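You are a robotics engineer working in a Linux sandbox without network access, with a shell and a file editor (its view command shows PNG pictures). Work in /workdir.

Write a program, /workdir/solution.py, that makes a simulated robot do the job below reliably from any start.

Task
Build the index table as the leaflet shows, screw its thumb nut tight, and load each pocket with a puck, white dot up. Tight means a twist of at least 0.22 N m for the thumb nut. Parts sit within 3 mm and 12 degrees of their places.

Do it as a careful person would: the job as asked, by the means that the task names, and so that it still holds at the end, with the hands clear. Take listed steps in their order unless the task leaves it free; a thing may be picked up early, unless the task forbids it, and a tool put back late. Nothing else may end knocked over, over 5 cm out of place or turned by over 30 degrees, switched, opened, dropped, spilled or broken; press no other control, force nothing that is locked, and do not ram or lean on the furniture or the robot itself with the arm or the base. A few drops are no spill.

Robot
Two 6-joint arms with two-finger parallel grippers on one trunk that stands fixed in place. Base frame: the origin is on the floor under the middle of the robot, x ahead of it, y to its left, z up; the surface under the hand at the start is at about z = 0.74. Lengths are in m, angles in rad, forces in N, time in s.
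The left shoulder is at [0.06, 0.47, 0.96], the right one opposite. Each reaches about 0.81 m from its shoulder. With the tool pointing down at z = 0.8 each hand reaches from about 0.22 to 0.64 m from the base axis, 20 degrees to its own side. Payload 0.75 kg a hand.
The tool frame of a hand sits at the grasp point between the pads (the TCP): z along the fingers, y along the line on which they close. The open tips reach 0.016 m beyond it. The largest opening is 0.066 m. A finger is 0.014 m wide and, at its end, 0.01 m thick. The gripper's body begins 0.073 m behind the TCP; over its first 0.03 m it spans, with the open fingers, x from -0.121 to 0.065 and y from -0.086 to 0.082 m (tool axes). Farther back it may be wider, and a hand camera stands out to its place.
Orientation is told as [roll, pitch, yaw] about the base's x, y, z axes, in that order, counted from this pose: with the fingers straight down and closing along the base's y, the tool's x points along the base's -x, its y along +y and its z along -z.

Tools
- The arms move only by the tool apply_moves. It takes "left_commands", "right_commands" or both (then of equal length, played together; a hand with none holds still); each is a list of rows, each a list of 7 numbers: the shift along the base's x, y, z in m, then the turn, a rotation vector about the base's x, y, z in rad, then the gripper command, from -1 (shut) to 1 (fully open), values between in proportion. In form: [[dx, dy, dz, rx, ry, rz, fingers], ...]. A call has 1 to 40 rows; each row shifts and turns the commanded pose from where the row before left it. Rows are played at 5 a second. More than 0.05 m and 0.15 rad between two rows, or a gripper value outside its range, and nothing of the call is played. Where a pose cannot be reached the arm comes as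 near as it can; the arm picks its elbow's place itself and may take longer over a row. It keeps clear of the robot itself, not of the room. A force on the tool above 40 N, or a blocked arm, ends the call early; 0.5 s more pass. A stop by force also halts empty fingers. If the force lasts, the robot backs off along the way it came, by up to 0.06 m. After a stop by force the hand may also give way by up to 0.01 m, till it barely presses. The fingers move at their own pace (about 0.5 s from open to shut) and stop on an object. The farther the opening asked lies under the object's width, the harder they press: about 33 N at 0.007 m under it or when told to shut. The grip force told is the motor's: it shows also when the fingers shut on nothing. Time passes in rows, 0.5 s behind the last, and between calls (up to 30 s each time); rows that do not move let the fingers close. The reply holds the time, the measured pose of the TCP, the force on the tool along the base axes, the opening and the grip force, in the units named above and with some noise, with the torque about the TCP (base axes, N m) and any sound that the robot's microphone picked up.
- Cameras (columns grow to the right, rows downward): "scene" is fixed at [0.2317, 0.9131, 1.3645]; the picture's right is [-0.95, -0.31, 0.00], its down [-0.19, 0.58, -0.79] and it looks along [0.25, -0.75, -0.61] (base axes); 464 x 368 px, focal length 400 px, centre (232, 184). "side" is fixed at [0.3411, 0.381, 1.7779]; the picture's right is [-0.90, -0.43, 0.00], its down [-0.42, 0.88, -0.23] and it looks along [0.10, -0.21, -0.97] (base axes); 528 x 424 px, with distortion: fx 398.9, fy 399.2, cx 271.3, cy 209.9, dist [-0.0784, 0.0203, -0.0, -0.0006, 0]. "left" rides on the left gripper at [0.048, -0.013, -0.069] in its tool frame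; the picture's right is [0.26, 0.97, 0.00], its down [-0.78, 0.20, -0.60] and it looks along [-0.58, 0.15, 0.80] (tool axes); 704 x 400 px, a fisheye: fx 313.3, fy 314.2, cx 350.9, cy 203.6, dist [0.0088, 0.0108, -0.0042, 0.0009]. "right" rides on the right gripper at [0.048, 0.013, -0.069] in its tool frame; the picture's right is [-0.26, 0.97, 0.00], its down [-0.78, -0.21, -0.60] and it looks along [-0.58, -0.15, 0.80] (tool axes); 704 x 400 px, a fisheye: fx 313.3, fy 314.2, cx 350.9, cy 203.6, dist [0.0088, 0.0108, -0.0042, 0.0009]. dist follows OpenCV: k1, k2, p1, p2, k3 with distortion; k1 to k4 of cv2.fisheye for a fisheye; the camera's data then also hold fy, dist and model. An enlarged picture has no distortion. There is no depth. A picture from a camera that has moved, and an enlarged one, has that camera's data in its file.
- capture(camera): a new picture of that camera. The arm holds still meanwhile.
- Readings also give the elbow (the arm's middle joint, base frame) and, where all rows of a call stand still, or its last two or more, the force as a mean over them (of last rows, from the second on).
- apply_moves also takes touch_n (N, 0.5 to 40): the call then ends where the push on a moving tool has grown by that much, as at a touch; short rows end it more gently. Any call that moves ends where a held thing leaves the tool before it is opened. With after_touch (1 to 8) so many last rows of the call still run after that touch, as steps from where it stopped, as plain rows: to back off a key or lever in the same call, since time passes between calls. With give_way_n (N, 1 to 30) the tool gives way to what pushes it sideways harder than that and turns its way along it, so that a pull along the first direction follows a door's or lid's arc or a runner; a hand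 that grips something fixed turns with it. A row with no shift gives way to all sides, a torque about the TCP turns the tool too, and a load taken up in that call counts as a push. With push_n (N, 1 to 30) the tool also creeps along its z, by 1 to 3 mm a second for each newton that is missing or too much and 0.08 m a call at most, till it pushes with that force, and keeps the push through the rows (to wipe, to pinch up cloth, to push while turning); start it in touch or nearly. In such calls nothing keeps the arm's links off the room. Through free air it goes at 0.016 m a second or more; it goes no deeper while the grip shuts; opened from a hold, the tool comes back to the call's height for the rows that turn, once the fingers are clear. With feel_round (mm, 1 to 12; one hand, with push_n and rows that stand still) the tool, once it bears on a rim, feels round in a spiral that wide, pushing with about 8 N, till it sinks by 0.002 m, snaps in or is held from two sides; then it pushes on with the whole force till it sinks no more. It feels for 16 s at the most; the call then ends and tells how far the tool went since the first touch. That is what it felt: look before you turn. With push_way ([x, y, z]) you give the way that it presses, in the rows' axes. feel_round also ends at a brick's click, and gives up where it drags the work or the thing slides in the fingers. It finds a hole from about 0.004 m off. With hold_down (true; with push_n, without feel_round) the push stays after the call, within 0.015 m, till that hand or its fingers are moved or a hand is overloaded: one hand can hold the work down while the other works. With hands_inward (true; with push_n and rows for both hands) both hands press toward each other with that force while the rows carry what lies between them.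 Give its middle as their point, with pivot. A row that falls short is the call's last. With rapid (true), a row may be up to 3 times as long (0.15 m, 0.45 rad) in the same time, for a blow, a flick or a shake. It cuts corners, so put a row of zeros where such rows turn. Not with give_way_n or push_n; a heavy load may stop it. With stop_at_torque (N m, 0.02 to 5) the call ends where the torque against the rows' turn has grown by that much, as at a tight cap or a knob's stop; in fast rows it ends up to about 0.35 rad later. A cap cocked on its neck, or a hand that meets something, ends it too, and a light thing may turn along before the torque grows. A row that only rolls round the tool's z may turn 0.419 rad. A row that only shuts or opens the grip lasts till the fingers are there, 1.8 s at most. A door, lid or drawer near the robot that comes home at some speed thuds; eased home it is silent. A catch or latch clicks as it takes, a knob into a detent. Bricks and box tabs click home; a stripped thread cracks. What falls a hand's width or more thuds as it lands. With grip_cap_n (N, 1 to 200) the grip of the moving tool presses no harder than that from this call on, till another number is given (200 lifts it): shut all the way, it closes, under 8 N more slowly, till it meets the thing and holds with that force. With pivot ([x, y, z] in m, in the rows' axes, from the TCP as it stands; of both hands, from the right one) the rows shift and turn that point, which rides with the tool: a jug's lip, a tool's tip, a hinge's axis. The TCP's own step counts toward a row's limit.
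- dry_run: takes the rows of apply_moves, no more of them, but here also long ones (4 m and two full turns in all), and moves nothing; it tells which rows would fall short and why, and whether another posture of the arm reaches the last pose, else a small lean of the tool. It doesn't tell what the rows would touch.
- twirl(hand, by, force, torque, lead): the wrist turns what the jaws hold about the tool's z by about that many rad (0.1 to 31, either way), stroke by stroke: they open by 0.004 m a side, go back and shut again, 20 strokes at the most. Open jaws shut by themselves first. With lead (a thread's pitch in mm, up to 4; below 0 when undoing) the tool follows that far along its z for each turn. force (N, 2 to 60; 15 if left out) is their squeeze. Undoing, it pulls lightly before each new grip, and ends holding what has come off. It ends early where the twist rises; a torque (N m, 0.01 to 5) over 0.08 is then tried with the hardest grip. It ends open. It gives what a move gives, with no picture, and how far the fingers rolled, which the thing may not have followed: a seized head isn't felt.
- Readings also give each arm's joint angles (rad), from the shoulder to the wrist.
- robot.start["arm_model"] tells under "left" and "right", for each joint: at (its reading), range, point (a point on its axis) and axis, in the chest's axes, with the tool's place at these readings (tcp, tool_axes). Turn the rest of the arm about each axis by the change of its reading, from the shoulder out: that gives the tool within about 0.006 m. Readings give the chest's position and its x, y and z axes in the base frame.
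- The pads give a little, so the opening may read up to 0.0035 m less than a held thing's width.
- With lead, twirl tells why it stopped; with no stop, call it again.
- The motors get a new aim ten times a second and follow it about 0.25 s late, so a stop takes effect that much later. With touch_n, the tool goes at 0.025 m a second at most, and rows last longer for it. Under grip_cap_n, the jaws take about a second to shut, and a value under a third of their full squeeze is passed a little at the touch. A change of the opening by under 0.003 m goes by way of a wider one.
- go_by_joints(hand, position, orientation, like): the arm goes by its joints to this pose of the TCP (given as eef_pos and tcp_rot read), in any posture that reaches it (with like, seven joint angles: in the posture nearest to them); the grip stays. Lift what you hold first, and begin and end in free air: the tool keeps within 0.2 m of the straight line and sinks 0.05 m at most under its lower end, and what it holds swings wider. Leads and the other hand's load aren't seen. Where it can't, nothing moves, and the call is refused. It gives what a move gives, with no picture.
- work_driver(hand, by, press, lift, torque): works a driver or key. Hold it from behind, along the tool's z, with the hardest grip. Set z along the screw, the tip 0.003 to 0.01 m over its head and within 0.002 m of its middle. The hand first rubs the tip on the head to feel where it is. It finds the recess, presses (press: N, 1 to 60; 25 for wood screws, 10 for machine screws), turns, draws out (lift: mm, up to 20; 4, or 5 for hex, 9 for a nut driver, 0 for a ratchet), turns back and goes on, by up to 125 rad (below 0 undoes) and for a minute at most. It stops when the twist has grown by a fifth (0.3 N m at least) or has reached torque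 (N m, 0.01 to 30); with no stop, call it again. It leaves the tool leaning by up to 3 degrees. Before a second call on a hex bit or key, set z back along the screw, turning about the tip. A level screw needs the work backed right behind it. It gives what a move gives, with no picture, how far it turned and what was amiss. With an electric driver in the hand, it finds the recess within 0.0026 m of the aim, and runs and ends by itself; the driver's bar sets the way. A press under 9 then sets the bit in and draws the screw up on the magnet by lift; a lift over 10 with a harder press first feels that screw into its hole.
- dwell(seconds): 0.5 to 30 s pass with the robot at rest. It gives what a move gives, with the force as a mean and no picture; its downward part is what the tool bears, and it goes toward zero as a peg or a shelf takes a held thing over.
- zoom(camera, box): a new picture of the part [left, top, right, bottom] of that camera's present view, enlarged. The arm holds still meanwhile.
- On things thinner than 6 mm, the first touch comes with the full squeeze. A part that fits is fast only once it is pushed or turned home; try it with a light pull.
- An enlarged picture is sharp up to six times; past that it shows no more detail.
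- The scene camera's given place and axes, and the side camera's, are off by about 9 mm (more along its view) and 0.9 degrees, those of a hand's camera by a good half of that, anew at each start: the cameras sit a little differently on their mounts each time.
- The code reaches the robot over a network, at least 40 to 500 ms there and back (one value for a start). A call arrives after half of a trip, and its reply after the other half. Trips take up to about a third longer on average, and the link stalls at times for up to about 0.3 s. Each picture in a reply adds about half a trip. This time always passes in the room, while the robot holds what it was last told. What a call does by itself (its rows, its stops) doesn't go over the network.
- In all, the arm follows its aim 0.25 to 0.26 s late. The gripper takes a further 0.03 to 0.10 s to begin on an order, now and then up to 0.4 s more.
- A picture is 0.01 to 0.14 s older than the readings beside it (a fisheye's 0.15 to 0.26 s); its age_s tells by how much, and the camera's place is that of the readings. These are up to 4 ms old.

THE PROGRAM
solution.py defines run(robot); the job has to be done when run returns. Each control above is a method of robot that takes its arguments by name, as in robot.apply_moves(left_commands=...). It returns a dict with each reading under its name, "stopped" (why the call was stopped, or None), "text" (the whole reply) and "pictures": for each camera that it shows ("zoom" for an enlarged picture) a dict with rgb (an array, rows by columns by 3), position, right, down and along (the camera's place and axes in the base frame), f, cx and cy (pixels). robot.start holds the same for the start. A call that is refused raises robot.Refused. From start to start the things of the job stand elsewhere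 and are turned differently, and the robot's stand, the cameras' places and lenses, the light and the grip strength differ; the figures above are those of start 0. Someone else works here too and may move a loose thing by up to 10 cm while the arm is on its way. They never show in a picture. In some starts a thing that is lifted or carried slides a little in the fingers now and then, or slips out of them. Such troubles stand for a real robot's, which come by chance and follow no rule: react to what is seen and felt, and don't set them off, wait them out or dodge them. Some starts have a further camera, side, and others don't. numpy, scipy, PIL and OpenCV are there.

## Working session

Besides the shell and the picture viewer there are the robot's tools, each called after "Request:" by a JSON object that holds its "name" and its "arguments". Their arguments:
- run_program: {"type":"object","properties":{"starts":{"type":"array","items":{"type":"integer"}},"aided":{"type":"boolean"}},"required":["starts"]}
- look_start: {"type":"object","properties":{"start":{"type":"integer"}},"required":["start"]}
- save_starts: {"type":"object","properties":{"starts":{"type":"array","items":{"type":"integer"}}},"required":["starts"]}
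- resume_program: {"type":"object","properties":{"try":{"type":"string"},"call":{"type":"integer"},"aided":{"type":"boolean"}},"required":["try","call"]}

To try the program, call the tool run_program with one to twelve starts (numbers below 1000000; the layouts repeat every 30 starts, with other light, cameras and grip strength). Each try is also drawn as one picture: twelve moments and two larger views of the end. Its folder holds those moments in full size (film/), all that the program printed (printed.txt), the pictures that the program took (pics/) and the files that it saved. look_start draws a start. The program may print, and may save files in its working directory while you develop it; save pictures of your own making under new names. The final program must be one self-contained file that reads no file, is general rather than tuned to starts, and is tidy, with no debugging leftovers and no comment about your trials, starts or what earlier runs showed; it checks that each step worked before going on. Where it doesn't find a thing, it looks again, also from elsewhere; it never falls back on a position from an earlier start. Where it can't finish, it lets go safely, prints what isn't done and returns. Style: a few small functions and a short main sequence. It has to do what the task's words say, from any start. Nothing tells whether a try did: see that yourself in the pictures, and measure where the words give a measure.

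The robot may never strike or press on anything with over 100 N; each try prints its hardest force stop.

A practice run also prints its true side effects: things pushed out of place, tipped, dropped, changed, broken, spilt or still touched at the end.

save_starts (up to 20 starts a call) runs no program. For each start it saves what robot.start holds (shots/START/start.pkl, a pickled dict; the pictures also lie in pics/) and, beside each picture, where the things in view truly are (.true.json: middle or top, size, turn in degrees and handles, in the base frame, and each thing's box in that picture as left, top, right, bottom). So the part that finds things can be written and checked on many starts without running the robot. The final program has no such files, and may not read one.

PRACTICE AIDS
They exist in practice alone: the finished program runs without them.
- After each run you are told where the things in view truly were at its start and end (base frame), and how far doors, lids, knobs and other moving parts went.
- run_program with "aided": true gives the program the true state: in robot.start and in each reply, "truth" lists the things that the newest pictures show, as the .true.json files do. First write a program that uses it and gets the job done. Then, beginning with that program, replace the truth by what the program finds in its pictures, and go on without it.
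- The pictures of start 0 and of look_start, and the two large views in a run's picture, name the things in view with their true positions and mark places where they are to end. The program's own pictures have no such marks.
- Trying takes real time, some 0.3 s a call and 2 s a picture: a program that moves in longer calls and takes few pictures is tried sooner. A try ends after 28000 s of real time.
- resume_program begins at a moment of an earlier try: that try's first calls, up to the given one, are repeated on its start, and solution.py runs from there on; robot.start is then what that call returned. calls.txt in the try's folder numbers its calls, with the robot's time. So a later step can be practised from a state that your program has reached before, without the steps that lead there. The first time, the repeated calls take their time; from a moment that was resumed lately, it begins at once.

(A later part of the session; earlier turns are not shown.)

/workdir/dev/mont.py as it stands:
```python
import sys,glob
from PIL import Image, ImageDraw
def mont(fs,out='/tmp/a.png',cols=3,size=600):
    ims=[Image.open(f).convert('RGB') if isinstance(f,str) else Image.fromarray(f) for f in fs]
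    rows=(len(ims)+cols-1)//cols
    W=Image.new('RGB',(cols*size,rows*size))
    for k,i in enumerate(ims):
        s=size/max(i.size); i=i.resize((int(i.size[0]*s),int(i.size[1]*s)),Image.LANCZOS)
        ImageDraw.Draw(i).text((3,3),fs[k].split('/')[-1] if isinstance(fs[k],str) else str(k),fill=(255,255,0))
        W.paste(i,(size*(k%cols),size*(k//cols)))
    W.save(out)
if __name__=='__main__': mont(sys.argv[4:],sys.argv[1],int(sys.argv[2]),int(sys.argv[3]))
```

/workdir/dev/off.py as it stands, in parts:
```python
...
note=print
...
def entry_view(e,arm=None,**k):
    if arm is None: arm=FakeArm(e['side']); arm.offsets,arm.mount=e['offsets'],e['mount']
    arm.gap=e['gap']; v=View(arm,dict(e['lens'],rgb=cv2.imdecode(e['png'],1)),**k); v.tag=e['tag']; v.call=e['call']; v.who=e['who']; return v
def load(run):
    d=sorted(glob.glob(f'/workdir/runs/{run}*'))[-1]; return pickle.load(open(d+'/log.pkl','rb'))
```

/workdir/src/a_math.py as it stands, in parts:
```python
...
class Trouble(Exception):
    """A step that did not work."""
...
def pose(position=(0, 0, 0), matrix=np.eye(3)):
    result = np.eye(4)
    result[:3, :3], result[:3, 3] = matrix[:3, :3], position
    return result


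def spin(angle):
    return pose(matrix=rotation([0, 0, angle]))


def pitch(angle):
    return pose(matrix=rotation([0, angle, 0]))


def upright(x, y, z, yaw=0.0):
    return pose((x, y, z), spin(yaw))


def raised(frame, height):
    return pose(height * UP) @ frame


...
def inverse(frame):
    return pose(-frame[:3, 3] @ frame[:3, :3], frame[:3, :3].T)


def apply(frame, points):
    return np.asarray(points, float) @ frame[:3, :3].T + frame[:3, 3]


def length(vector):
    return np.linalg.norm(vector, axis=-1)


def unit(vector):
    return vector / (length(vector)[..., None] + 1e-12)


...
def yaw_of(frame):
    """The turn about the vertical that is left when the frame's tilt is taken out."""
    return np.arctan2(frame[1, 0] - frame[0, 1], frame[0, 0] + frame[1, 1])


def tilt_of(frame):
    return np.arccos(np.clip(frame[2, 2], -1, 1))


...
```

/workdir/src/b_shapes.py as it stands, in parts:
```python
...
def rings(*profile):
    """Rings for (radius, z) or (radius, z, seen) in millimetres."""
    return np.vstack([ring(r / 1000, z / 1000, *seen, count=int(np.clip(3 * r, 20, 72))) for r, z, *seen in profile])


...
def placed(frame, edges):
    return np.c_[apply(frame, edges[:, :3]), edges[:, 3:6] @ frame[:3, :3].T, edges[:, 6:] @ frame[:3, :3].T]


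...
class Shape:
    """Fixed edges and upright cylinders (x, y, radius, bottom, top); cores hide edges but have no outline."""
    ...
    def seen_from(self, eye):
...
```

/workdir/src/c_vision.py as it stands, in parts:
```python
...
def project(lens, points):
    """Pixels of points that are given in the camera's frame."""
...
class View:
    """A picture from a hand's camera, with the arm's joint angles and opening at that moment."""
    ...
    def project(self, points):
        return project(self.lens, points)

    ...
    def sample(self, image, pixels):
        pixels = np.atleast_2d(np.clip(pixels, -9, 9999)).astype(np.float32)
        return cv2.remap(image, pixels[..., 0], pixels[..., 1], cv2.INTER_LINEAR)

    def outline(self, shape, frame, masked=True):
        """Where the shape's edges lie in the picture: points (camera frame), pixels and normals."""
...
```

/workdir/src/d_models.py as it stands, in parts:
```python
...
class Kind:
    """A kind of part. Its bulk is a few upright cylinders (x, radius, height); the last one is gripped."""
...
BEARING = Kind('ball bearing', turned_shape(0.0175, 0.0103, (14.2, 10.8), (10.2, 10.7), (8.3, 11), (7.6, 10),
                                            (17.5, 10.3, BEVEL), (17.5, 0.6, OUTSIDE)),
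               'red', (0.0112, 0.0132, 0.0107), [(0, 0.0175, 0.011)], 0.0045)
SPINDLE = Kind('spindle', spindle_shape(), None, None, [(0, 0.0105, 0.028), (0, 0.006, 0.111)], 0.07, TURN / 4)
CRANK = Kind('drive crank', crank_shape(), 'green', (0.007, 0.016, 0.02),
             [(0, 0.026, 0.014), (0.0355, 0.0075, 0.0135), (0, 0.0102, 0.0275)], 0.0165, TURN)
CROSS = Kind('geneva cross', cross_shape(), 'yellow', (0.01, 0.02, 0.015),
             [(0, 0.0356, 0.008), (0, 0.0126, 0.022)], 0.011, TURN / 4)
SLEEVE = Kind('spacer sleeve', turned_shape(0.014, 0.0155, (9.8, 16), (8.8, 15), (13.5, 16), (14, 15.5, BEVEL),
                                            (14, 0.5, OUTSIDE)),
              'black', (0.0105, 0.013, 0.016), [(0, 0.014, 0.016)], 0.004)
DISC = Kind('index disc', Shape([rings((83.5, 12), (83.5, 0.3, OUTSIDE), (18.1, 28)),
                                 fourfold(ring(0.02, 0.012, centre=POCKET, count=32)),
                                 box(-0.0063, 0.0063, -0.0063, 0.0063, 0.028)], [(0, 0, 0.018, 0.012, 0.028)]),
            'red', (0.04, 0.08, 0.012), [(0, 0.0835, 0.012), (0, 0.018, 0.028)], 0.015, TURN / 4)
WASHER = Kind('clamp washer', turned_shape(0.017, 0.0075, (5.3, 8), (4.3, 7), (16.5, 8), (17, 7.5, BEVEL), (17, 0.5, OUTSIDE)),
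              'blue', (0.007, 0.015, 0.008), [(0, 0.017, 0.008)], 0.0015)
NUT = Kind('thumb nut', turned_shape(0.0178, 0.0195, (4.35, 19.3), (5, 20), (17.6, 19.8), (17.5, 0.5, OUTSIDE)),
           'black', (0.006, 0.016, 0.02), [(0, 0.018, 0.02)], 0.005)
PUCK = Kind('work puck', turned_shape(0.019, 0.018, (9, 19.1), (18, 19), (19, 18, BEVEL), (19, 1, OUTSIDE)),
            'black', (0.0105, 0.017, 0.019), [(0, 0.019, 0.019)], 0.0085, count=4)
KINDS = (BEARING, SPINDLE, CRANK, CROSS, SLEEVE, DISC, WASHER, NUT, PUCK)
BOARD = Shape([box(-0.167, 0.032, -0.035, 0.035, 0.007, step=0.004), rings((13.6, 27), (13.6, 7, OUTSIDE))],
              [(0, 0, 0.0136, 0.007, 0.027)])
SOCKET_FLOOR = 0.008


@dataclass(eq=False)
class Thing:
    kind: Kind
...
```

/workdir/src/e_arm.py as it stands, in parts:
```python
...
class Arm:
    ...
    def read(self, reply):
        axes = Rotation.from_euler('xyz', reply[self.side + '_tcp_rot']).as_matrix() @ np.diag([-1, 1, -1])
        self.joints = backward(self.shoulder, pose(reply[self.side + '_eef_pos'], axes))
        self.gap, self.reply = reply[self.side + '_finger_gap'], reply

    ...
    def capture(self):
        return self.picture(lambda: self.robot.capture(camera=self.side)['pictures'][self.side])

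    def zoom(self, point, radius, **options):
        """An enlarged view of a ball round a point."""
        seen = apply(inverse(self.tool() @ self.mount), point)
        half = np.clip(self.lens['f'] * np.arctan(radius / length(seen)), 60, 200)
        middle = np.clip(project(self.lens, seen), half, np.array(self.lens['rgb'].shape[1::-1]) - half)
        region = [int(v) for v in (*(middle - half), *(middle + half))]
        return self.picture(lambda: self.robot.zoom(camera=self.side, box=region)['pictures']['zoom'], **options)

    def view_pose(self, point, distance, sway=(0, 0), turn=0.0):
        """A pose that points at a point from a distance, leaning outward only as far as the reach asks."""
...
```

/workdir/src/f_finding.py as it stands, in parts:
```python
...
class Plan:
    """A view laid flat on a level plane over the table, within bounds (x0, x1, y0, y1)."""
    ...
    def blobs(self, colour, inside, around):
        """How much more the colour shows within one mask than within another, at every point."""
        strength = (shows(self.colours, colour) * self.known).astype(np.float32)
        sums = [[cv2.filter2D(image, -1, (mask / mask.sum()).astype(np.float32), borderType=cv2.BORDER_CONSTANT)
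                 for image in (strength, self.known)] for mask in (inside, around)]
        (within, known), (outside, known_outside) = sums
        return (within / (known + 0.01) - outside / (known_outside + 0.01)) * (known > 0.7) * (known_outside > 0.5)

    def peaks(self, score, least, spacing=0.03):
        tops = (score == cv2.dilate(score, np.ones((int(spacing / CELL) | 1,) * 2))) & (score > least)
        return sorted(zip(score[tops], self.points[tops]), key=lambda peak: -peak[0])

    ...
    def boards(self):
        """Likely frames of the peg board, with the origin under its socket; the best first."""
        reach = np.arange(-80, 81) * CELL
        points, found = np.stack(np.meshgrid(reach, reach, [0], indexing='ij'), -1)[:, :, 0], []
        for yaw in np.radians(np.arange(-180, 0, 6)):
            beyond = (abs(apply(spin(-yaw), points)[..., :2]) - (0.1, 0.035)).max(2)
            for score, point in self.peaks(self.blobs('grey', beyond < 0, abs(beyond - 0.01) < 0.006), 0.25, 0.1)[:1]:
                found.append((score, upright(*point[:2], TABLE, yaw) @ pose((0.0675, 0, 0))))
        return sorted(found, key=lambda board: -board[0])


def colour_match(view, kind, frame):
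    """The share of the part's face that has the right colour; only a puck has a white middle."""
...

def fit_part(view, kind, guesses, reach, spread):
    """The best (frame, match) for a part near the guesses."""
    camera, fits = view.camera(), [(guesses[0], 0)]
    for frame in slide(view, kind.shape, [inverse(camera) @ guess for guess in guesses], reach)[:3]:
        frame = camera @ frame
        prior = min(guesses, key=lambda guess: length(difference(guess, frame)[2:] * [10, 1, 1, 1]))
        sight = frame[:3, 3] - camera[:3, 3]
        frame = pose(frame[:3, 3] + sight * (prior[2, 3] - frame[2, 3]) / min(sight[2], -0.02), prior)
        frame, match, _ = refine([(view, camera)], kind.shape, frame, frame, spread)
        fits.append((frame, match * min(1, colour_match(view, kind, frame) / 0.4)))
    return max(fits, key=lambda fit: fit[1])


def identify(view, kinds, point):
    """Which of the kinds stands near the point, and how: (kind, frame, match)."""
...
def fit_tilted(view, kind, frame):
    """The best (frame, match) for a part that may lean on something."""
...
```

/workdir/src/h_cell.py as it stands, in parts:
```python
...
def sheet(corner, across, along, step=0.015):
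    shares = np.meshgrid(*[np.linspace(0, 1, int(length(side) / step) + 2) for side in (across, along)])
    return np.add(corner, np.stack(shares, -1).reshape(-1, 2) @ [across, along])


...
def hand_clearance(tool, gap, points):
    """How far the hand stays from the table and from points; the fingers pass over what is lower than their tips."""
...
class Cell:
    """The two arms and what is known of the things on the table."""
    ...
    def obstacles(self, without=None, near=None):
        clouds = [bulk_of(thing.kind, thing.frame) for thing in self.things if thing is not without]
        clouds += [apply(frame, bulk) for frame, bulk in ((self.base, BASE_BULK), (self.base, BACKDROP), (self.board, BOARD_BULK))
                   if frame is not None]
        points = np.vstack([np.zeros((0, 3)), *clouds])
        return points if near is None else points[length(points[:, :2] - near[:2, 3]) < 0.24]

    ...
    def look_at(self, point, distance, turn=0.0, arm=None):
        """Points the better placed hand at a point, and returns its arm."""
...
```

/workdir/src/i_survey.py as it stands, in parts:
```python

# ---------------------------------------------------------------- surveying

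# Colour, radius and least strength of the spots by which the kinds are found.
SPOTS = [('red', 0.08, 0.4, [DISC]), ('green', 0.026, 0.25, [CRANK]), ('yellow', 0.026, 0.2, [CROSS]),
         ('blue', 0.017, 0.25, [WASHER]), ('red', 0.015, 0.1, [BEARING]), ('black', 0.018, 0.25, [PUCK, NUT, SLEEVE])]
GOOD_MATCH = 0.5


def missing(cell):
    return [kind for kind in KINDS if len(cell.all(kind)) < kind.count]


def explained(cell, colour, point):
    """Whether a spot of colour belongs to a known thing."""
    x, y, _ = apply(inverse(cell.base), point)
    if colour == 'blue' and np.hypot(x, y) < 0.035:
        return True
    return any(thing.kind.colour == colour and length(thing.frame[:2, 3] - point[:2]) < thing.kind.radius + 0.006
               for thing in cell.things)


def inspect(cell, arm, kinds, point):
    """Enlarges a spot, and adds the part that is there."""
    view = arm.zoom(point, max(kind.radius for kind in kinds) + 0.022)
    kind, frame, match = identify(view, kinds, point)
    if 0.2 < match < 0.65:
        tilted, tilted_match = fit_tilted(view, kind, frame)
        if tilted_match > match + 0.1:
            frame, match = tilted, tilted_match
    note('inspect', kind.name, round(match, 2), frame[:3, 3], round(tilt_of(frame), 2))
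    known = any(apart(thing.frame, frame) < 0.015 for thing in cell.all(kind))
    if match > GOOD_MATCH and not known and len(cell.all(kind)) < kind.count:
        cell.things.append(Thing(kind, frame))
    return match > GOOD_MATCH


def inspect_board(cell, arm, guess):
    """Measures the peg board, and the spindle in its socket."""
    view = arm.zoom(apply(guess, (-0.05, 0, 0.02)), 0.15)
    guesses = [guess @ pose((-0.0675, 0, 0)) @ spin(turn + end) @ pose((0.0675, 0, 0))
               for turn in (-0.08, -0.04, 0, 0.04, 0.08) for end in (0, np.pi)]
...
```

View /tmp/a.png

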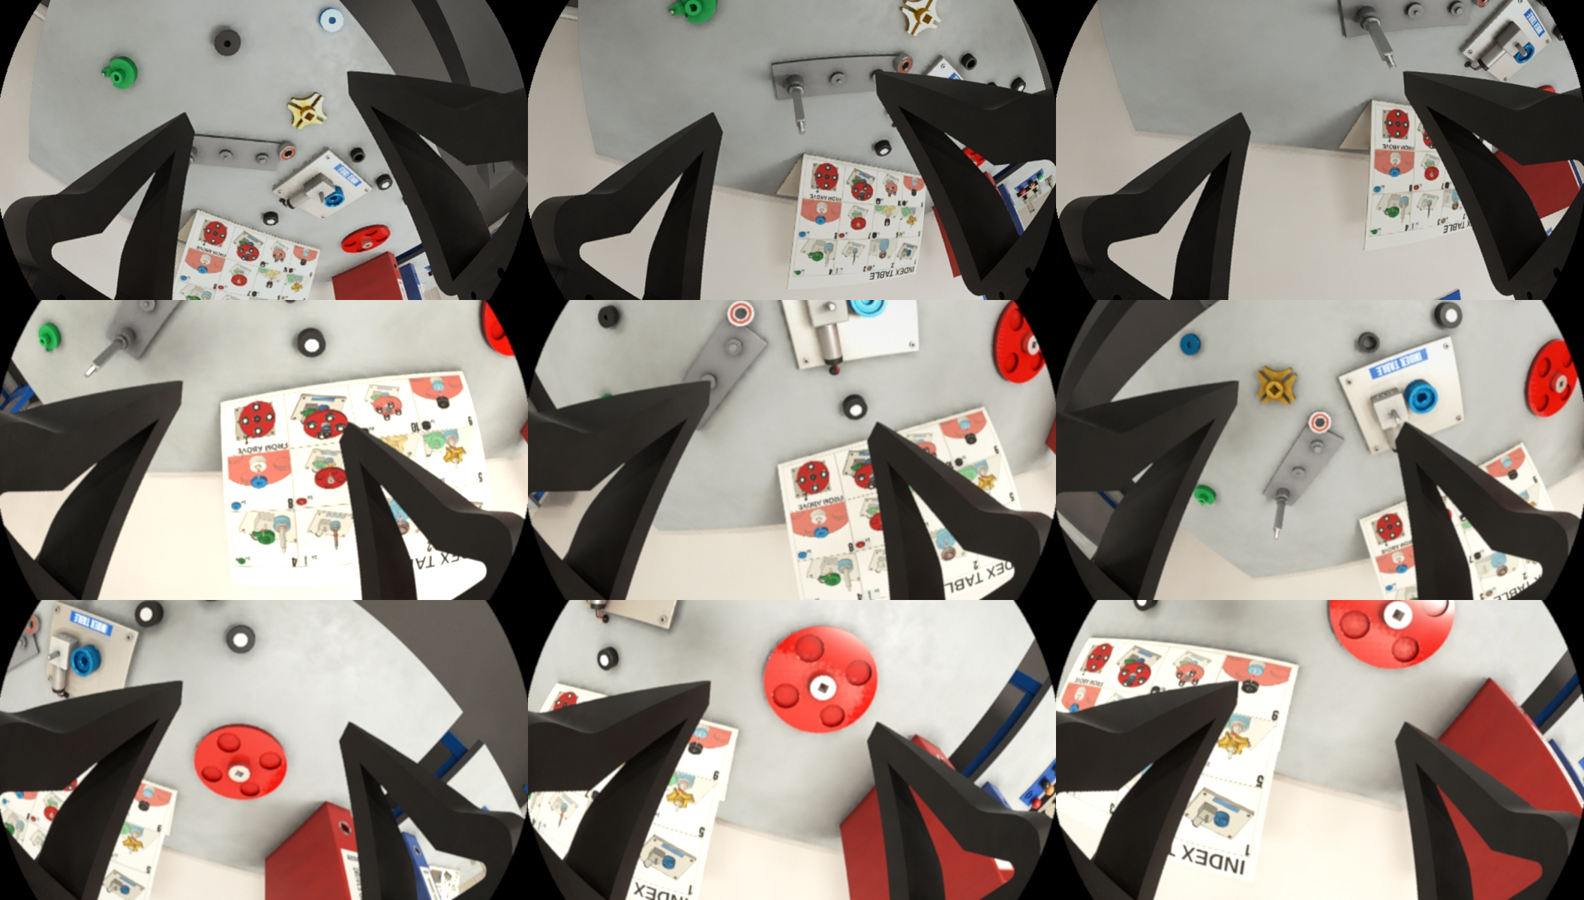

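```bash
cd /workdir; cat > /tmp/t.py <<'E'
import pickle, numpy as np
L=pickle.load(open('/workdir/dev/layouts.pkl','rb'))
for k,l in L.items():
    T={t['name']:t for t in l['things']}
    b=l['base']; s=T.get('spindle'); p=T.get('peg board')
    if s and p: print(k,b.round(3),s['centre'],s['yaw'],p['yaw'],'dl %.2f dr %.2f | base dl %.2f dr %.2f'%(np.hypot(s['centre'][0]-.06,s['centre'][1]-.47),np.hypot(s['centre'][0]-.06,s['centre'][1]+.47),np.hypot(b[0]-.06,b[1]-.47),np.hypot(b[0]-.06,b[1]+.47)), len(l['things']))
E
python3 /tmp/t.py
cat > /tmp/t.py <<'E'
exec(open('/workdir/dev/off.py').read())
LOG,X=load('011')
print([(e['call'],e['who']) for e in LOG if 'inspect_board' in e['who']])
ims=[entry_view(e).rgb for e in LOG if 'inspect_board' in e['who']]+[entry_view(e).rgb for e in LOG if e['call'] in (57,56,74)]
mont(ims,cols=2,size=560)
E
python3 /tmp/t.py
```

```text
0 [0.557 0.213] [0.649, -0.161, 0.803] -74.0 -74.0 dl 0.86 dr 0.67 | base dl 0.56 dr 0.84 13
1 [0.507 0.065] [0.555, -0.273, 0.803] -90.0 -90.0 dl 0.89 dr 0.53 | base dl 0.60 dr 0.70 13
2 [0.455 0.012] [0.49, -0.307, 0.803] -97.0 -97.0 dl 0.89 dr 0.46 | base dl 0.60 dr 0.62 13
3 [0.506 0.166] [0.631, -0.186, 0.803] -54.0 -54.0 dl 0.87 dr 0.64 | base dl 0.54 dr 0.78 13
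4 [0.454 0.217] [0.519, -0.059, 0.803] -110.0 -110.0 dl 0.70 dr 0.62 | base dl 0.47 dr 0.79 14
5 [0.507 0.065] [0.47, -0.272, 0.803] -125.0 -125.0 dl 0.85 dr 0.46 | base dl 0.60 dr 0.70 13
6 [0.455 0.316] [0.492, -0.002, 0.803] -94.0 -94.0 dl 0.64 dr 0.64 | base dl 0.42 dr 0.88 13
7 [0.456 0.115] [0.542, -0.213, 0.803] -80.0 -80.0 dl 0.84 dr 0.55 | base dl 0.53 dr 0.71 13
8 [0.505 0.162] [0.626, -0.184, 0.803] -75.0 -75.0 dl 0.86 dr 0.63 | base dl 0.54 dr 0.77 13
9 [0.504 0.317] [0.607, 0.018, 0.803] -56.0 -56.0 dl 0.71 dr 0.73 | base dl 0.47 dr 0.90 13
10 [0.454 0.164] [0.463, -0.205, 0.803] -88.0 -88.0 dl 0.79 dr 0.48 | base dl 0.50 dr 0.75 13
11 [0.455 0.217] [0.495, -0.07, 0.803] -92.0 -92.0 dl 0.69 dr 0.59 | base dl 0.47 dr 0.79 13
12 [0.457 0.212] [0.497, -0.113, 0.803] -96.0 -96.0 dl 0.73 dr 0.56 | base dl 0.47 dr 0.79 13
13 [0.456 0.165] [0.548, -0.15, 0.803] -91.0 -91.0 dl 0.79 dr 0.58 | base dl 0.50 dr 0.75 13
14 [0.504 0.217] [0.631, -0.06, 0.803] -93.0 -93.0 dl 0.78 dr 0.70 | base dl 0.51 dr 0.82 13
15 [0.51  0.112] [0.629, -0.205, 0.803] -92.0 -92.0 dl 0.88 dr 0.63 | base dl 0.57 dr 0.74 13
16 [0.508 0.066] [0.53, -0.285, 0.803] -91.0 -91.0 dl 0.89 dr 0.51 | base dl 0.60 dr 0.70 13
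17 [0.455 0.016] [0.517, -0.325, 0.803] -89.0 -89.0 dl 0.92 dr 0.48 | base dl 0.60 dr 0.63 13
18 [0.456 0.117] [0.592, -0.216, 0.803] -80.0 -80.0 dl 0.87 dr 0.59 | base dl 0.53 dr 0.71 13
19 [0.504 0.116] [0.469, -0.199, 0.803] -116.0 -116.0 dl 0.78 dr 0.49 | base dl 0.57 dr 0.74 13
[(64, ['inspect_board', 'scan'])]
```

View /tmp/a.png

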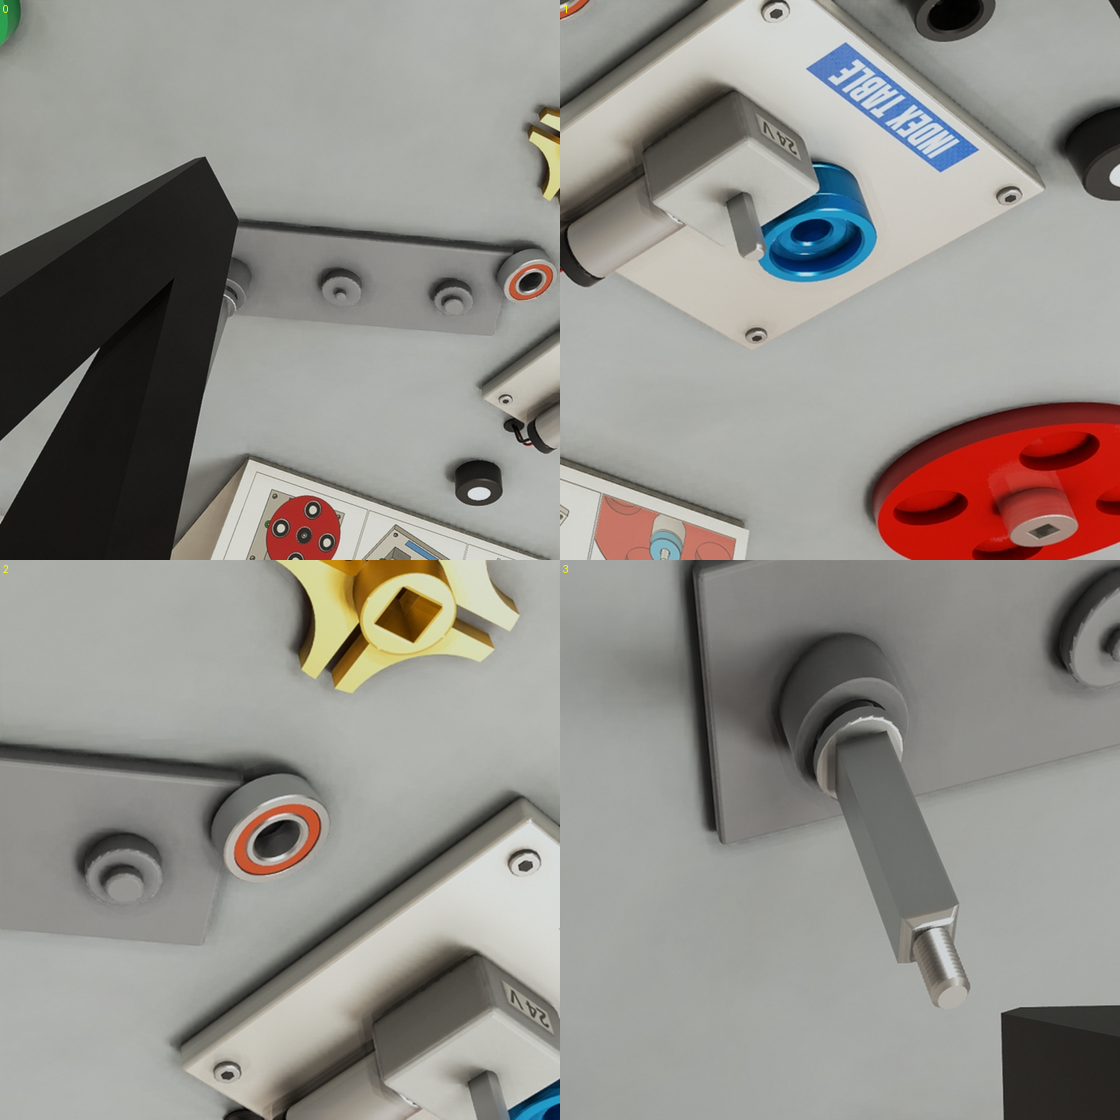

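```bash
cd /workdir; python3 - <<'E'
import pickle
L=pickle.load(open('/workdir/dev/layouts.pkl','rb'))
print([(t['name'],t['centre']) for t in L[4]['things']])
import re
def sub(f,a,b):
    s=open(f).read(); assert s.count(a)==1,(f,a,s.count(a)); open(f,'w').write(s.replace(a,b))
sub('src/d_models.py','''BOARD = Shape([box(-0.167, 0.032, -0.035, 0.035, 0.007, step=0.004), rings((13.6, 27), (13.6, 7, OUTSIDE))],
              [(0, 0, 0.0136, 0.007, 0.027)])
SOCKET_FLOOR = 0.008
''','''SOCKET_FLOOR = 0.008
BOARD = Kind('peg board', Shape([box(-0.167, 0.032, -0.035, 0.035, 0.007, step=0.005), rings((13.6, 27), (13.6, 7, OUTSIDE)),
                                 placed(pose(SOCKET_FLOOR * UP), SPINDLE.shape.edges)],
                                [(0, 0, 0.0136, 0.007, 0.027)], [(0, 0, 0.006, 0.027, 0.1)]), None, None, [(0, 0, 0)], 0)
''')
sub('src/f_finding.py','''        return (within / (known + 0.01) - outside / (known_outside + 0.01)) * (known > 0.7) * (known_outside > 0.5)''',
'''        return (within / (known + 0.01) - 1.7 * outside / (known_outside + 0.01)) * (known > 0.65) * (known_outside > 0.45)''')
sub('src/f_finding.py','''        for yaw in np.radians(np.arange(-180, 0, 6)):''','''        for yaw in np.radians(np.arange(-180, 0, 7.5)):''')
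sub('src/f_finding.py','''def fit_part(view, kind, guesses, reach, spread):''','''def share_in_sight(view, kind, frame):
    """The share of the part's edges that neither the fingers nor the picture's border hide."""
    seen = inverse(view.camera()) @ frame
    return len(view.outline(kind.shape, seen)[0]) / len(kind.shape.seen_from(inverse(seen)[:3, 3]))


def fit_part(view, kind, guesses, reach, spread):''')
sub('src/f_finding.py','''        fits.append((frame, match * min(1, colour_match(view, kind, frame) / 0.4)))''',
'''        doubt = min(1, colour_match(view, kind, frame) / 0.4) * min(1, share_in_sight(view, kind, frame) / 0.7)
        fits.append((frame, match * doubt))''')
open('src/i_survey.py','w').write('''

# ---------------------------------------------------------------- surveying

# Colour, radius and least strength of the spots by which the kinds are found.
SPOTS = [('red', 0.08, 0.4, [DISC]), ('green', 0.026, 0.25, [CRANK]), ('yellow', 0.026, 0.15, [CROSS]),
         ('blue', 0.017, 0.15, [WASHER]), ('red', 0.015, 0.08, [BEARING]), ('black', 0.018, 0.2, [PUCK, NUT, SLEEVE])]
SURE_MATCH, FAIR_MATCH = 0.72, 0.55


def missing(cell):
    return [kind for kind in KINDS if len(cell.all(kind)) < kind.count]


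def wanted(cell, kinds, point):
    """Whether a spot may be a missing part, rather than the housing or a known part of that colour."""
    if WASHER in kinds and length(cell.base[:2, 3] - point[:2]) < 0.035:
        return False
    known = any(thing.kind in kinds and length(thing.frame[:2, 3] - point[:2]) < thing.kind.radius + 0.008
                for thing in cell.things)
    return not known and bool(set(kinds) & set(missing(cell)))


def inspect(cell, arm, kinds, point, least):
    """Enlarges a spot and adds the part that is there; returns how well it matches."""
    if kinds == [SPINDLE]:
        return inspect_board(cell, arm, point, least)
    view = arm.zoom(point, max(kind.radius for kind in kinds) + 0.022)
    kind, frame, match = identify(view, kinds, point)
    if 0.2 < match < SURE_MATCH:
        tilted, tilted_match = fit_tilted(view, kind, frame)
        if tilted_match > match + 0.1:
            frame, match = tilted, tilted_match - 0.05
    note('inspect', kind.name, round(match, 2), frame[:3, 3], round(tilt_of(frame), 2))
    if match > least and wanted(cell, [kind], frame[:3, 3]):
        cell.things.append(Thing(kind, frame))
    return match


def inspect_board(cell, arm, point, least):
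    """Measures the peg board whose middle is near a point, and adds the spindle in its socket."""
    view = arm.zoom(point + 0.02 * UP, 0.17)
    guesses = [upright(*point[:2], TABLE, yaw) @ pose((0.0675, 0, 0)) for yaw in np.arange(0, TURN, 0.06)]
    frame, match = fit_part(view, BOARD, guesses, 0.025, [0.02, 0.02, 0.001, 0.003, 0.003, 0.1])
    note('board', round(match, 2), frame[:3, 3], yaw_of(frame))
    if match > least - 0.1:
        cell.board = upright(*frame[:2, 3], TABLE, yaw_of(frame))
        cell.things.append(Thing(SPINDLE, raised(cell.board, SOCKET_FLOOR)))
    return match


def scan(cell, arm, bounds, doubts):
    """Takes a picture and inspects its spots; those that stay in doubt are listed as (match, kinds, point)."""
    plan = Plan(arm.capture(), bounds)
    spots = [(kinds, point) for colour, radius, least, kinds in SPOTS for _, point in plan.spots(colour, radius, least)[:8]]
    if SPINDLE in missing(cell):
        spots += [([SPINDLE], point) for _, point in plan.boards()[:1]]
    for kinds, point in spots:
        tried = sum(others == kinds and length(point - place) < 0.015 for _, others, place in doubts)
        if wanted(cell, kinds, point) and tried < 2:
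            doubts.append((inspect(cell, arm, kinds, point, SURE_MATCH), kinds, point))


def lookouts(cell, area, turn):
    """A few (arm, tool pose) pairs from which the points of an area are seen."""
    options, unseen, points = [], np.ones(len(area), bool), cell.obstacles()
    for arm in cell.arms:
        view = View(arm, arm.lens)
        clear = cv2.erode(view.free, np.ones((45, 45)), borderValue=0)
        for reach, bearing, sway in itertools.product((0.3, 0.4, 0.5, 0.58), np.arange(-1.2, 0.9, 0.2), (-0.6, 0, 0.6)):
            point = np.r_[arm.shoulder[:2], TABLE] + apply(spin(bearing * arm.sign), (reach, 0, 0))
            tool = arm.view_pose(point, 0.27, turn=turn + sway) if point[0] > 0.25 else None
            if tool is not None and hand_clearance(tool, OPEN, points) > 0.02:
                camera = tool @ arm.mount
                seen = view.sample(clear, view.project(apply(inverse(camera), area))[None])[0] > 0
                options.append((arm, tool, seen & (unit(camera[:3, 3] - area)[:, 2] > 0.7)))
    chosen = []
    while True:
        arm, tool, seen = max(options, key=lambda option: (option[2] & unseen).sum())
        if (seen & unseen).sum() < 3:
            return sorted(chosen, key=lambda lookout: lookout[0] is not cell.working)
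        chosen.append((arm, tool))
        unseen &= ~seen


def survey(cell, near=None):
    """Looks over the table, first round a point if one is given, and from ever new places until every part is found."""
    x, y = cell.base[:2, 3]
    bounds = (x - 0.29, x + 0.28, y - 0.6, y + 0.52)
    table = sheet((x - 0.23, y - 0.54, TABLE), (0.46, 0, 0), (0, 1.0, 0), 0.025)
    table = table[(apply(inverse(cell.base), table)[:, :2] * [1, -1] < [-0.25, 0] if False else np.ones((len(table), 2), bool)).all(1)]
    searches = [(table, turn) for turn in (0, 0.3, -0.3)]
    if near is not None:
        searches.insert(0, (table[length(table[:, :2] - near[:2]) < 0.13], 0))
    for area, turn in searches:
        doubts = []
        for arm, tool in lookouts(cell, area, turn) if missing(cell) else ():
            if missing(cell):
                cell.use(arm)
                if cell.go(arm, tool, optional=True):
                    scan(cell, arm, bounds, doubts)
        for _, kinds, point in sorted(doubts, key=lambda doubt: -doubt[0])[:10]:
            if wanted(cell, kinds, point):
                inspect(cell, cell.look_at(point, 0.2 if SPINDLE in kinds else 0.12, turn), kinds, point, FAIR_MATCH)
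    if missing(cell):
        raise Trouble('not found: ' + ', '.join(kind.name for kind in missing(cell)))
''')
sub('src/i_survey.py','''    table = table[(apply(inverse(cell.base), table)[:, :2] * [1, -1] < [-0.25, 0] if False else np.ones((len(table), 2), bool)).all(1)]
''','')
sub('src/f_finding.py','''        """Likely frames of the peg board, with the origin under its socket; the best first."""''','''        """Scores and likely middles of the peg board; the best first."""''')
sub('src/f_finding.py','''            for score, point in self.peaks(self.blobs('grey', beyond < 0, abs(beyond - 0.01) < 0.006), 0.25, 0.1)[:1]:
                found.append((score, upright(*point[:2], TABLE, yaw) @ pose((0.0675, 0, 0))))
''','''            found += self.peaks(self.blobs('grey', beyond < 0, abs(beyond - 0.01) < 0.006), 0.2, 0.1)[:1]
''')
E
cat > /tmp/t.py <<'E'
exec(open('/workdir/dev/off.py').read())
LOG,X=load('011')
L=pickle.load(open('/workdir/dev/layouts.pkl','rb'))[9]
caps=[e for e in LOG if e['lens'].get('model')=='fisheye']
x,y=X['base'][:2,3]; bounds = (x - 0.29, x + 0.28, y - 0.6, y + 0.52)
for e in caps[1:16]:
    t=time.time(); p=Plan(entry_view(e),bounds); out=[]
    for colour,radius,least,kinds in SPOTS:
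        for s,pt in p.spots(colour,radius,least)[:8]:
            th=min(L['things'],key=lambda t:length(np.array(t['centre'][:2])-pt[:2])); d=length(np.array(th['centre'][:2])-pt[:2])
            out.append('%s %.2f %s'%(colour,s,th['name'].split()[-1] if d<0.02 else '?(%.2f,%.2f)'%tuple(pt[:2])))
    print(e['call'],'; '.join(out),[(round(float(s),2),pt[:2]) for s,pt in p.boards()[:1]],round(time.time()-t,1))
E
python3 /tmp/t.py
```

```text
[('ball bearing', [0.432, 0.309, 0.745]), ('spindle', [0.519, -0.059, 0.803]), ('geneva cross', [0.334, 0.204, 0.751]), ('drive crank', [0.3, -0.134, 0.753]), ('spacer sleeve', [0.404, 0.002, 0.748]), ('index disc', [0.534, 0.505, 0.754]), ('clamp washer', [0.492, -0.209, 0.744]), ('work puck', [0.356, 0.416, 0.749]), ('work puck', [0.328, 0.306, 0.749]), ('work puck', [0.274, 0.397, 0.749]), ('work puck', [0.345, 0.097, 0.749]), ('thumb nut', [0.305, -0.023, 0.75]), ('peg board', [0.542, 0.005, 0.754]), ('leaflet', [0.777, 0.196, 0.873])]
53 green 0.89 crank; yellow 0.61 cross; blue 0.33 ?(0.44,0.26); blue 0.33 washer; blue 0.26 ?(0.44,0.33); blue 0.25 ?(0.44,0.30); blue 0.22 ?(0.49,0.32); blue 0.18 ?(0.52,0.35); red 0.71 bearing; black 0.99 nut; black 0.97 ?(0.65,0.27); black 0.87 sleeve; black 0.70 puck; black 0.59 ?(0.51,0.25); black 0.41 ?(0.59,0.26); black 0.40 bearing; black 0.29 ?(0.53,0.12) [(0.6, array([0.5532, 0.072 ]))] 5.6
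66 green 0.85 crank; yellow 0.43 cross; blue 0.52 ?(0.45,0.27); red 0.85 ?(0.77,0.19); red 0.65 bearing; black 0.82 ?(0.66,0.26); black 0.78 sleeve; black 0.62 spindle; black 0.46 bearing; black 0.32 ?(0.42,0.33); black 0.25 board; black 0.25 board; black 0.25 board [(0.51, array([0.5577, 0.063 ]))] 4.5
72 red 0.85 ?(0.77,0.18); red 0.33 bearing; black 0.52 ?(0.49,0.25); black 0.49 ?(0.52,0.11); black 0.46 spindle; black 0.43 ?(0.77,0.12); black 0.36 ?(0.56,0.06); black 0.29 ?(0.56,0.19); black 0.26 ?(0.48,0.19); black 0.24 ?(0.56,0.25) [(0.44, array([0.5667, 0.06  ]))] 5.0
82 green 0.65 crank; blue 0.33 ?(0.77,0.30); blue 0.23 ?(0.73,0.50); blue 0.23 ?(0.73,0.50); blue 0.23 ?(0.73,0.50); blue 0.23 ?(0.73,0.50); blue 0.23 ?(0.73,0.50); blue 0.23 ?(0.73,0.50); blue 0.23 ?(0.73,0.50); red 0.56 ?(0.74,0.46); red 0.54 ?(0.77,0.40); red 0.52 ?(0.77,0.19); red 0.31 ?(0.72,0.52); red 0.27 ?(0.74,0.54); black 0.75 ?(0.78,0.52); black 0.65 puck; black 0.35 ?(0.63,-0.05); black 0.20 ?(0.69,-0.15) [] 4.9
89 red 0.44 ?(0.61,0.58); blue 0.74 ?(0.51,0.32); blue 0.20 ?(0.73,0.50); blue 0.20 ?(0.73,0.50); blue 0.20 ?(0.73,0.50); blue 0.20 ?(0.73,0.50); blue 0.20 ?(0.73,0.50); blue 0.20 ?(0.73,0.50); blue 0.20 ?(0.73,0.50); red 0.83 ?(0.78,0.42); red 0.50 bearing; red 0.49 ?(0.77,0.19); red 0.49 ?(0.74,0.46); red 0.36 ?(0.72,0.52); red 0.23 ?(0.65,0.63); red 0.20 ?(0.75,0.54); red 0.19 ?(0.56,0.55); black 0.72 nut; black 0.66 ?(0.78,0.52); black 0.61 puck; black 0.45 board; black 0.40 ?(0.59,0.25); black 0.24 ?(0.53,0.13); black 0.24 ?(0.52,-0.14); black 0.23 ?(0.51,-0.23) [(0.46, array([0.5772, 0.081 ]))] 5.3
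97 red 0.72 ?(0.57,0.59); green 0.71 ?(0.54,-0.15); yellow 0.64 cross; blue 0.99 washer; blue 0.36 ?(0.45,0.27); blue 0.33 ?(0.50,0.31); blue 0.29 ?(0.45,0.33); blue 0.27 ?(0.45,0.30); blue 0.24 ?(0.52,0.33); red 0.60 ?(0.72,0.51); red 0.57 ?(0.74,0.46); red 0.56 ?(0.78,0.19); red 0.51 bearing; black 0.73 sleeve; black 0.64 spindle; black 0.46 puck; black 0.22 ?(0.24,0.09) [(0.64, array([0.5592, 0.075 ]))] 5.6
105 red 0.55 disc; blue 0.37 ?(0.50,0.32); blue 0.36 ?(0.45,0.27); blue 0.32 ?(0.45,0.33); blue 0.27 ?(0.45,0.30); blue 0.22 ?(0.52,0.28); blue 0.16 ?(0.74,0.49); red 0.57 ?(0.59,0.83); red 0.43 ?(0.70,0.83); red 0.40 ?(0.73,0.51); red 0.28 ?(0.64,0.83); red 0.28 ?(0.61,0.83); red 0.20 ?(0.56,0.27); red 0.12 ?(0.75,0.51); red 0.11 ?(0.59,0.26); black 0.65 puck; black 0.38 sleeve; black 0.38 ?(0.49,0.27); black 0.32 ?(0.60,0.26); black 0.26 ?(0.62,0.81); black 0.26 puck; black 0.21 ?(0.24,0.65); black 0.21 ?(0.70,0.81) [(0.56, array([0.2307, 0.7185]))] 5.7
114 red 0.84 disc; red 0.67 ?(0.78,0.19); red 0.53 ?(0.73,0.52); red 0.36 ?(0.75,0.83); red 0.28 ?(0.59,0.26); red 0.25 ?(0.75,0.50); red 0.20 ?(0.57,0.83); black 0.61 ?(0.59,0.26); black 0.61 puck; black 0.21 ?(0.76,0.49); black 0.20 ?(0.56,0.39) [(0.52, array([0.6912, 0.7695]))] 5.8
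118 red 0.85 disc; blue 0.26 ?(0.77,0.28); blue 0.21 ?(0.73,0.48); blue 0.21 ?(0.73,0.48); blue 0.21 ?(0.73,0.48); blue 0.21 ?(0.73,0.48); blue 0.21 ?(0.73,0.48); blue 0.21 ?(0.73,0.48); blue 0.21 ?(0.73,0.48); red 0.62 ?(0.73,0.51); red 0.60 ?(0.78,0.19); red 0.58 ?(0.60,0.83); red 0.58 ?(0.74,0.45); red 0.55 ?(0.77,0.39); red 0.33 ?(0.71,0.83); red 0.29 ?(0.64,0.83); red 0.29 ?(0.68,0.83); black 0.72 ?(0.77,0.48); black 0.54 puck; black 0.26 ?(0.78,0.26); black 0.25 ?(0.71,0.81); black 0.24 ?(0.63,0.81) [(0.54, array([0.6882, 0.783 ]))] 5.9
190 green 0.78 crank; yellow 0.62 cross; blue 0.98 washer; blue 0.38 ?(0.50,0.32); blue 0.32 ?(0.45,0.26); blue 0.25 ?(0.53,0.34); blue 0.22 ?(0.45,0.34); blue 0.20 ?(0.45,0.30); red 0.55 bearing; black 0.98 nut; black 0.85 sleeve; black 0.70 spindle; black 0.67 puck; black 0.35 ?(0.51,0.24); black 0.30 bearing; black 0.28 ?(0.53,0.13); black 0.23 ?(0.24,-0.04) [(0.61, array([0.5607, 0.066 ]))] 5.5
196 green 0.87 crank; blue 0.28 ?(0.50,0.31); blue 0.25 ?(0.45,0.26); blue 0.24 ?(0.45,0.33); blue 0.24 ?(0.51,0.34); blue 0.19 ?(0.45,0.30); red 0.46 bearing; red 0.45 ?(0.77,0.19); red 0.27 ?(0.60,0.55); red 0.16 ?(0.72,0.46); red 0.13 ?(0.55,0.55); black 0.61 spindle; black 0.41 ?(0.59,0.26); black 0.40 ?(0.41,0.37); black 0.34 ?(0.50,0.24); black 0.26 bearing [(0.54, array([0.5622, 0.069 ]))] 4.9
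204 blue 0.43 ?(0.51,0.33); blue 0.25 ?(0.74,0.50); red 0.57 ?(0.72,0.51); red 0.49 ?(0.73,0.46); red 0.42 ?(0.77,0.19); red 0.38 ?(0.63,0.55); red 0.37 ?(0.77,0.43); black 0.51 puck; black 0.48 ?(0.59,0.26); black 0.34 board; black 0.26 ?(0.53,0.25); black 0.20 ?(0.62,0.54) [(0.4, array([0.5772, 0.0705]))] 5.5
212 blue 0.30 ?(0.77,0.29); blue 0.20 ?(0.73,0.49); blue 0.20 ?(0.73,0.49); blue 0.20 ?(0.73,0.49); blue 0.20 ?(0.73,0.49); blue 0.20 ?(0.73,0.49); blue 0.20 ?(0.73,0.50); blue 0.20 ?(0.73,0.49); red 0.57 ?(0.74,0.46); red 0.44 ?(0.77,0.39); red 0.43 ?(0.77,0.17); red 0.31 ?(0.75,0.52); red 0.19 ?(0.72,0.51); red 0.19 ?(0.59,0.26); black 0.68 ?(0.78,0.51); black 0.65 puck; black 0.45 ?(0.59,0.26); black 0.25 ?(0.78,0.28) [] 4.9
216 red 0.60 ?(0.54,0.63); blue 0.44 ?(0.45,0.33); blue 0.25 ?(0.78,0.29); blue 0.24 ?(0.51,0.30); blue 0.24 ?(0.51,0.32); blue 0.21 ?(0.73,0.49); blue 0.21 ?(0.73,0.49); blue 0.21 ?(0.73,0.50); blue 0.21 ?(0.73,0.49); red 0.71 ?(0.78,0.40); red 0.42 ?(0.74,0.46); red 0.36 ?(0.73,0.52); red 0.22 ?(0.60,0.25); red 0.15 ?(0.75,0.53); red 0.12 ?(0.55,0.70); red 0.12 ?(0.54,0.56); black 0.61 ?(0.78,0.51); black 0.61 ?(0.78,0.51); black 0.58 puck; black 0.58 puck; black 0.47 ?(0.60,0.25); black 0.32 ?(0.64,-0.05); black 0.26 ?(0.42,0.38); black 0.24 spindle [(0.22, array([0.3837, 0.4485]))] 5.5
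223 yellow 0.54 cross; blue 0.36 ?(0.45,0.27); blue 0.34 ?(0.50,0.31); blue 0.28 ?(0.45,0.30); blue 0.27 ?(0.45,0.33); blue 0.23 ?(0.53,0.32); red 0.79 ?(0.73,0.46); red 0.79 ?(0.72,0.51); red 0.38 ?(0.58,0.55); red 0.35 ?(0.64,0.59); black 0.69 puck; black 0.68 sleeve; black 0.61 nut; black 0.60 puck; black 0.51 puck; black 0.41 puck; black 0.27 ?(0.24,0.78); black 0.26 ?(0.50,0.28) [(0.56, array([0.2262, 0.6915]))] 5.8
```

```bash
cd /workdir; cat > dev/sub.py <<'E'
def sub(f,a,b):
    f='/workdir/src/'+f if '/' not in f else f
    s=open(f).read(); assert s.count(a)==1,(f,a,s.count(a)); open(f,'w').write(s.replace(a,b))
E
python3 - <<'E'
exec(open('/workdir/dev/sub.py').read())
sub('i_survey.py','''    """Whether a spot may be a missing part, rather than the housing or a known part of that colour."""
    if WASHER in kinds and length(cell.base[:2, 3] - point[:2]) < 0.035:
        return False
''','''    """Whether a spot may be a missing part, rather than the leaflet, the housing or a known part of that colour."""
    x, y, _ = apply(inverse(cell.base), point)
    if abs(x) < 0.26 and y > 0.205 or WASHER in kinds and np.hypot(x, y) < 0.035:
        return False
''')
sub('i_survey.py','''    spots = [(kinds, point) for colour, radius, least, kinds in SPOTS for _, point in plan.spots(colour, radius, least)[:8]]
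    if SPINDLE in missing(cell):
        spots += [([SPINDLE], point) for _, point in plan.boards()[:1]]
    for kinds, point in spots:
        tried = sum(others == kinds and length(point - place) < 0.015 for _, others, place in doubts)
        if wanted(cell, kinds, point) and tried < 2:
            doubts.append((inspect(cell, arm, kinds, point, SURE_MATCH), kinds, point))
''','''    groups = [(kinds, plan.spots(colour, radius, least)) for colour, radius, least, kinds in SPOTS]
    for kinds, spots in groups + ([([SPINDLE], plan.boards()[:1])] if SPINDLE in missing(cell) else []):
        failures = 0
        for strength, point in spots:
            tried = sum(others == kinds and length(point - place) < 0.015 for _, others, place in doubts)
            if wanted(cell, kinds, point):
                match = inspect(cell, arm, kinds, point, SURE_MATCH) if tried < 2 and failures < 2 else 0.3 * strength
                failures += tried < 2 and match < SURE_MATCH
                doubts.append((match, kinds, point))
''')
sub('i_survey.py','''        for _, kinds, point in sorted(doubts, key=lambda doubt: -doubt[0])[:10]:
            if wanted(cell, kinds, point):
                inspect(cell, cell.look_at(point, 0.2 if SPINDLE in kinds else 0.12, turn), kinds, point, FAIR_MATCH)
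''','''        visited = []
        for _, kinds, point in sorted(doubts, key=lambda doubt: -doubt[0]):
            if wanted(cell, kinds, point) and len(visited) < 8 and all(length(point - other) > 0.015 for other in visited):
                visited.append(point)
                inspect(cell, cell.look_at(point, 0.2 if SPINDLE in kinds else 0.12, turn), kinds, point, FAIR_MATCH)
''')
E
cat > /tmp/t.py <<'E'
exec(open('/workdir/dev/off.py').read())
LOG,X=load('011')
class R: start=pickle.load(open('/workdir/shots/9/start.pkl','rb'))
cell=Cell(R); cell.base=X['base']
for a,(o,m) in zip(cell.arms,X['cal']): a.offsets,a.mount=o,m
x,y=cell.base[:2,3]
table = sheet((x - 0.23, y - 0.54, TABLE), (0.46, 0, 0), (0, 1.0, 0), 0.025)
t=time.time(); lo=lookouts(cell,table,0); print(time.time()-t,len(table))
for a,tl in lo: print(a.side,tl[:3,3],np.degrees(yaw_of(tl@pitch(np.pi))),np.degrees(tilt_of(tl@pitch(np.pi))))
E
python3 /tmp/t.py
```

```text
0.8478069305419922 840
left [0.4284 0.3142 1.01  ] 11.459155902616459 0.0
left [0.4084 0.1113 1.01  ] -80.21409131831524 0.0
left [0.55   0.5693 1.01  ] 45.836623610465836 0.0
left [0.269  0.2548 1.01  ] -11.459155902616468 0.0
right [ 0.5205 -0.2753  1.01  ] 57.29577951308232 0.0
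left [0.46 0.47 1.01] -1.5902773407317584e-14 0.0
left [0.3302 0.0493 1.01  ] -91.67324722093173 0.0
left [0.5571 0.2598 1.007 ] -57.29577951308234 8.594366926962408
right [ 0.436  -0.0829  1.007 ] 45.836623610465864 8.594366926962408
left [0.269  0.6852 1.01  ] 11.459155902616443 0.0
right [ 0.5054 -0.1653  1.007 ] 34.3774677078494 8.594366926962408
left [0.55   0.3707 1.01  ] -45.836623610465864 0.0
```

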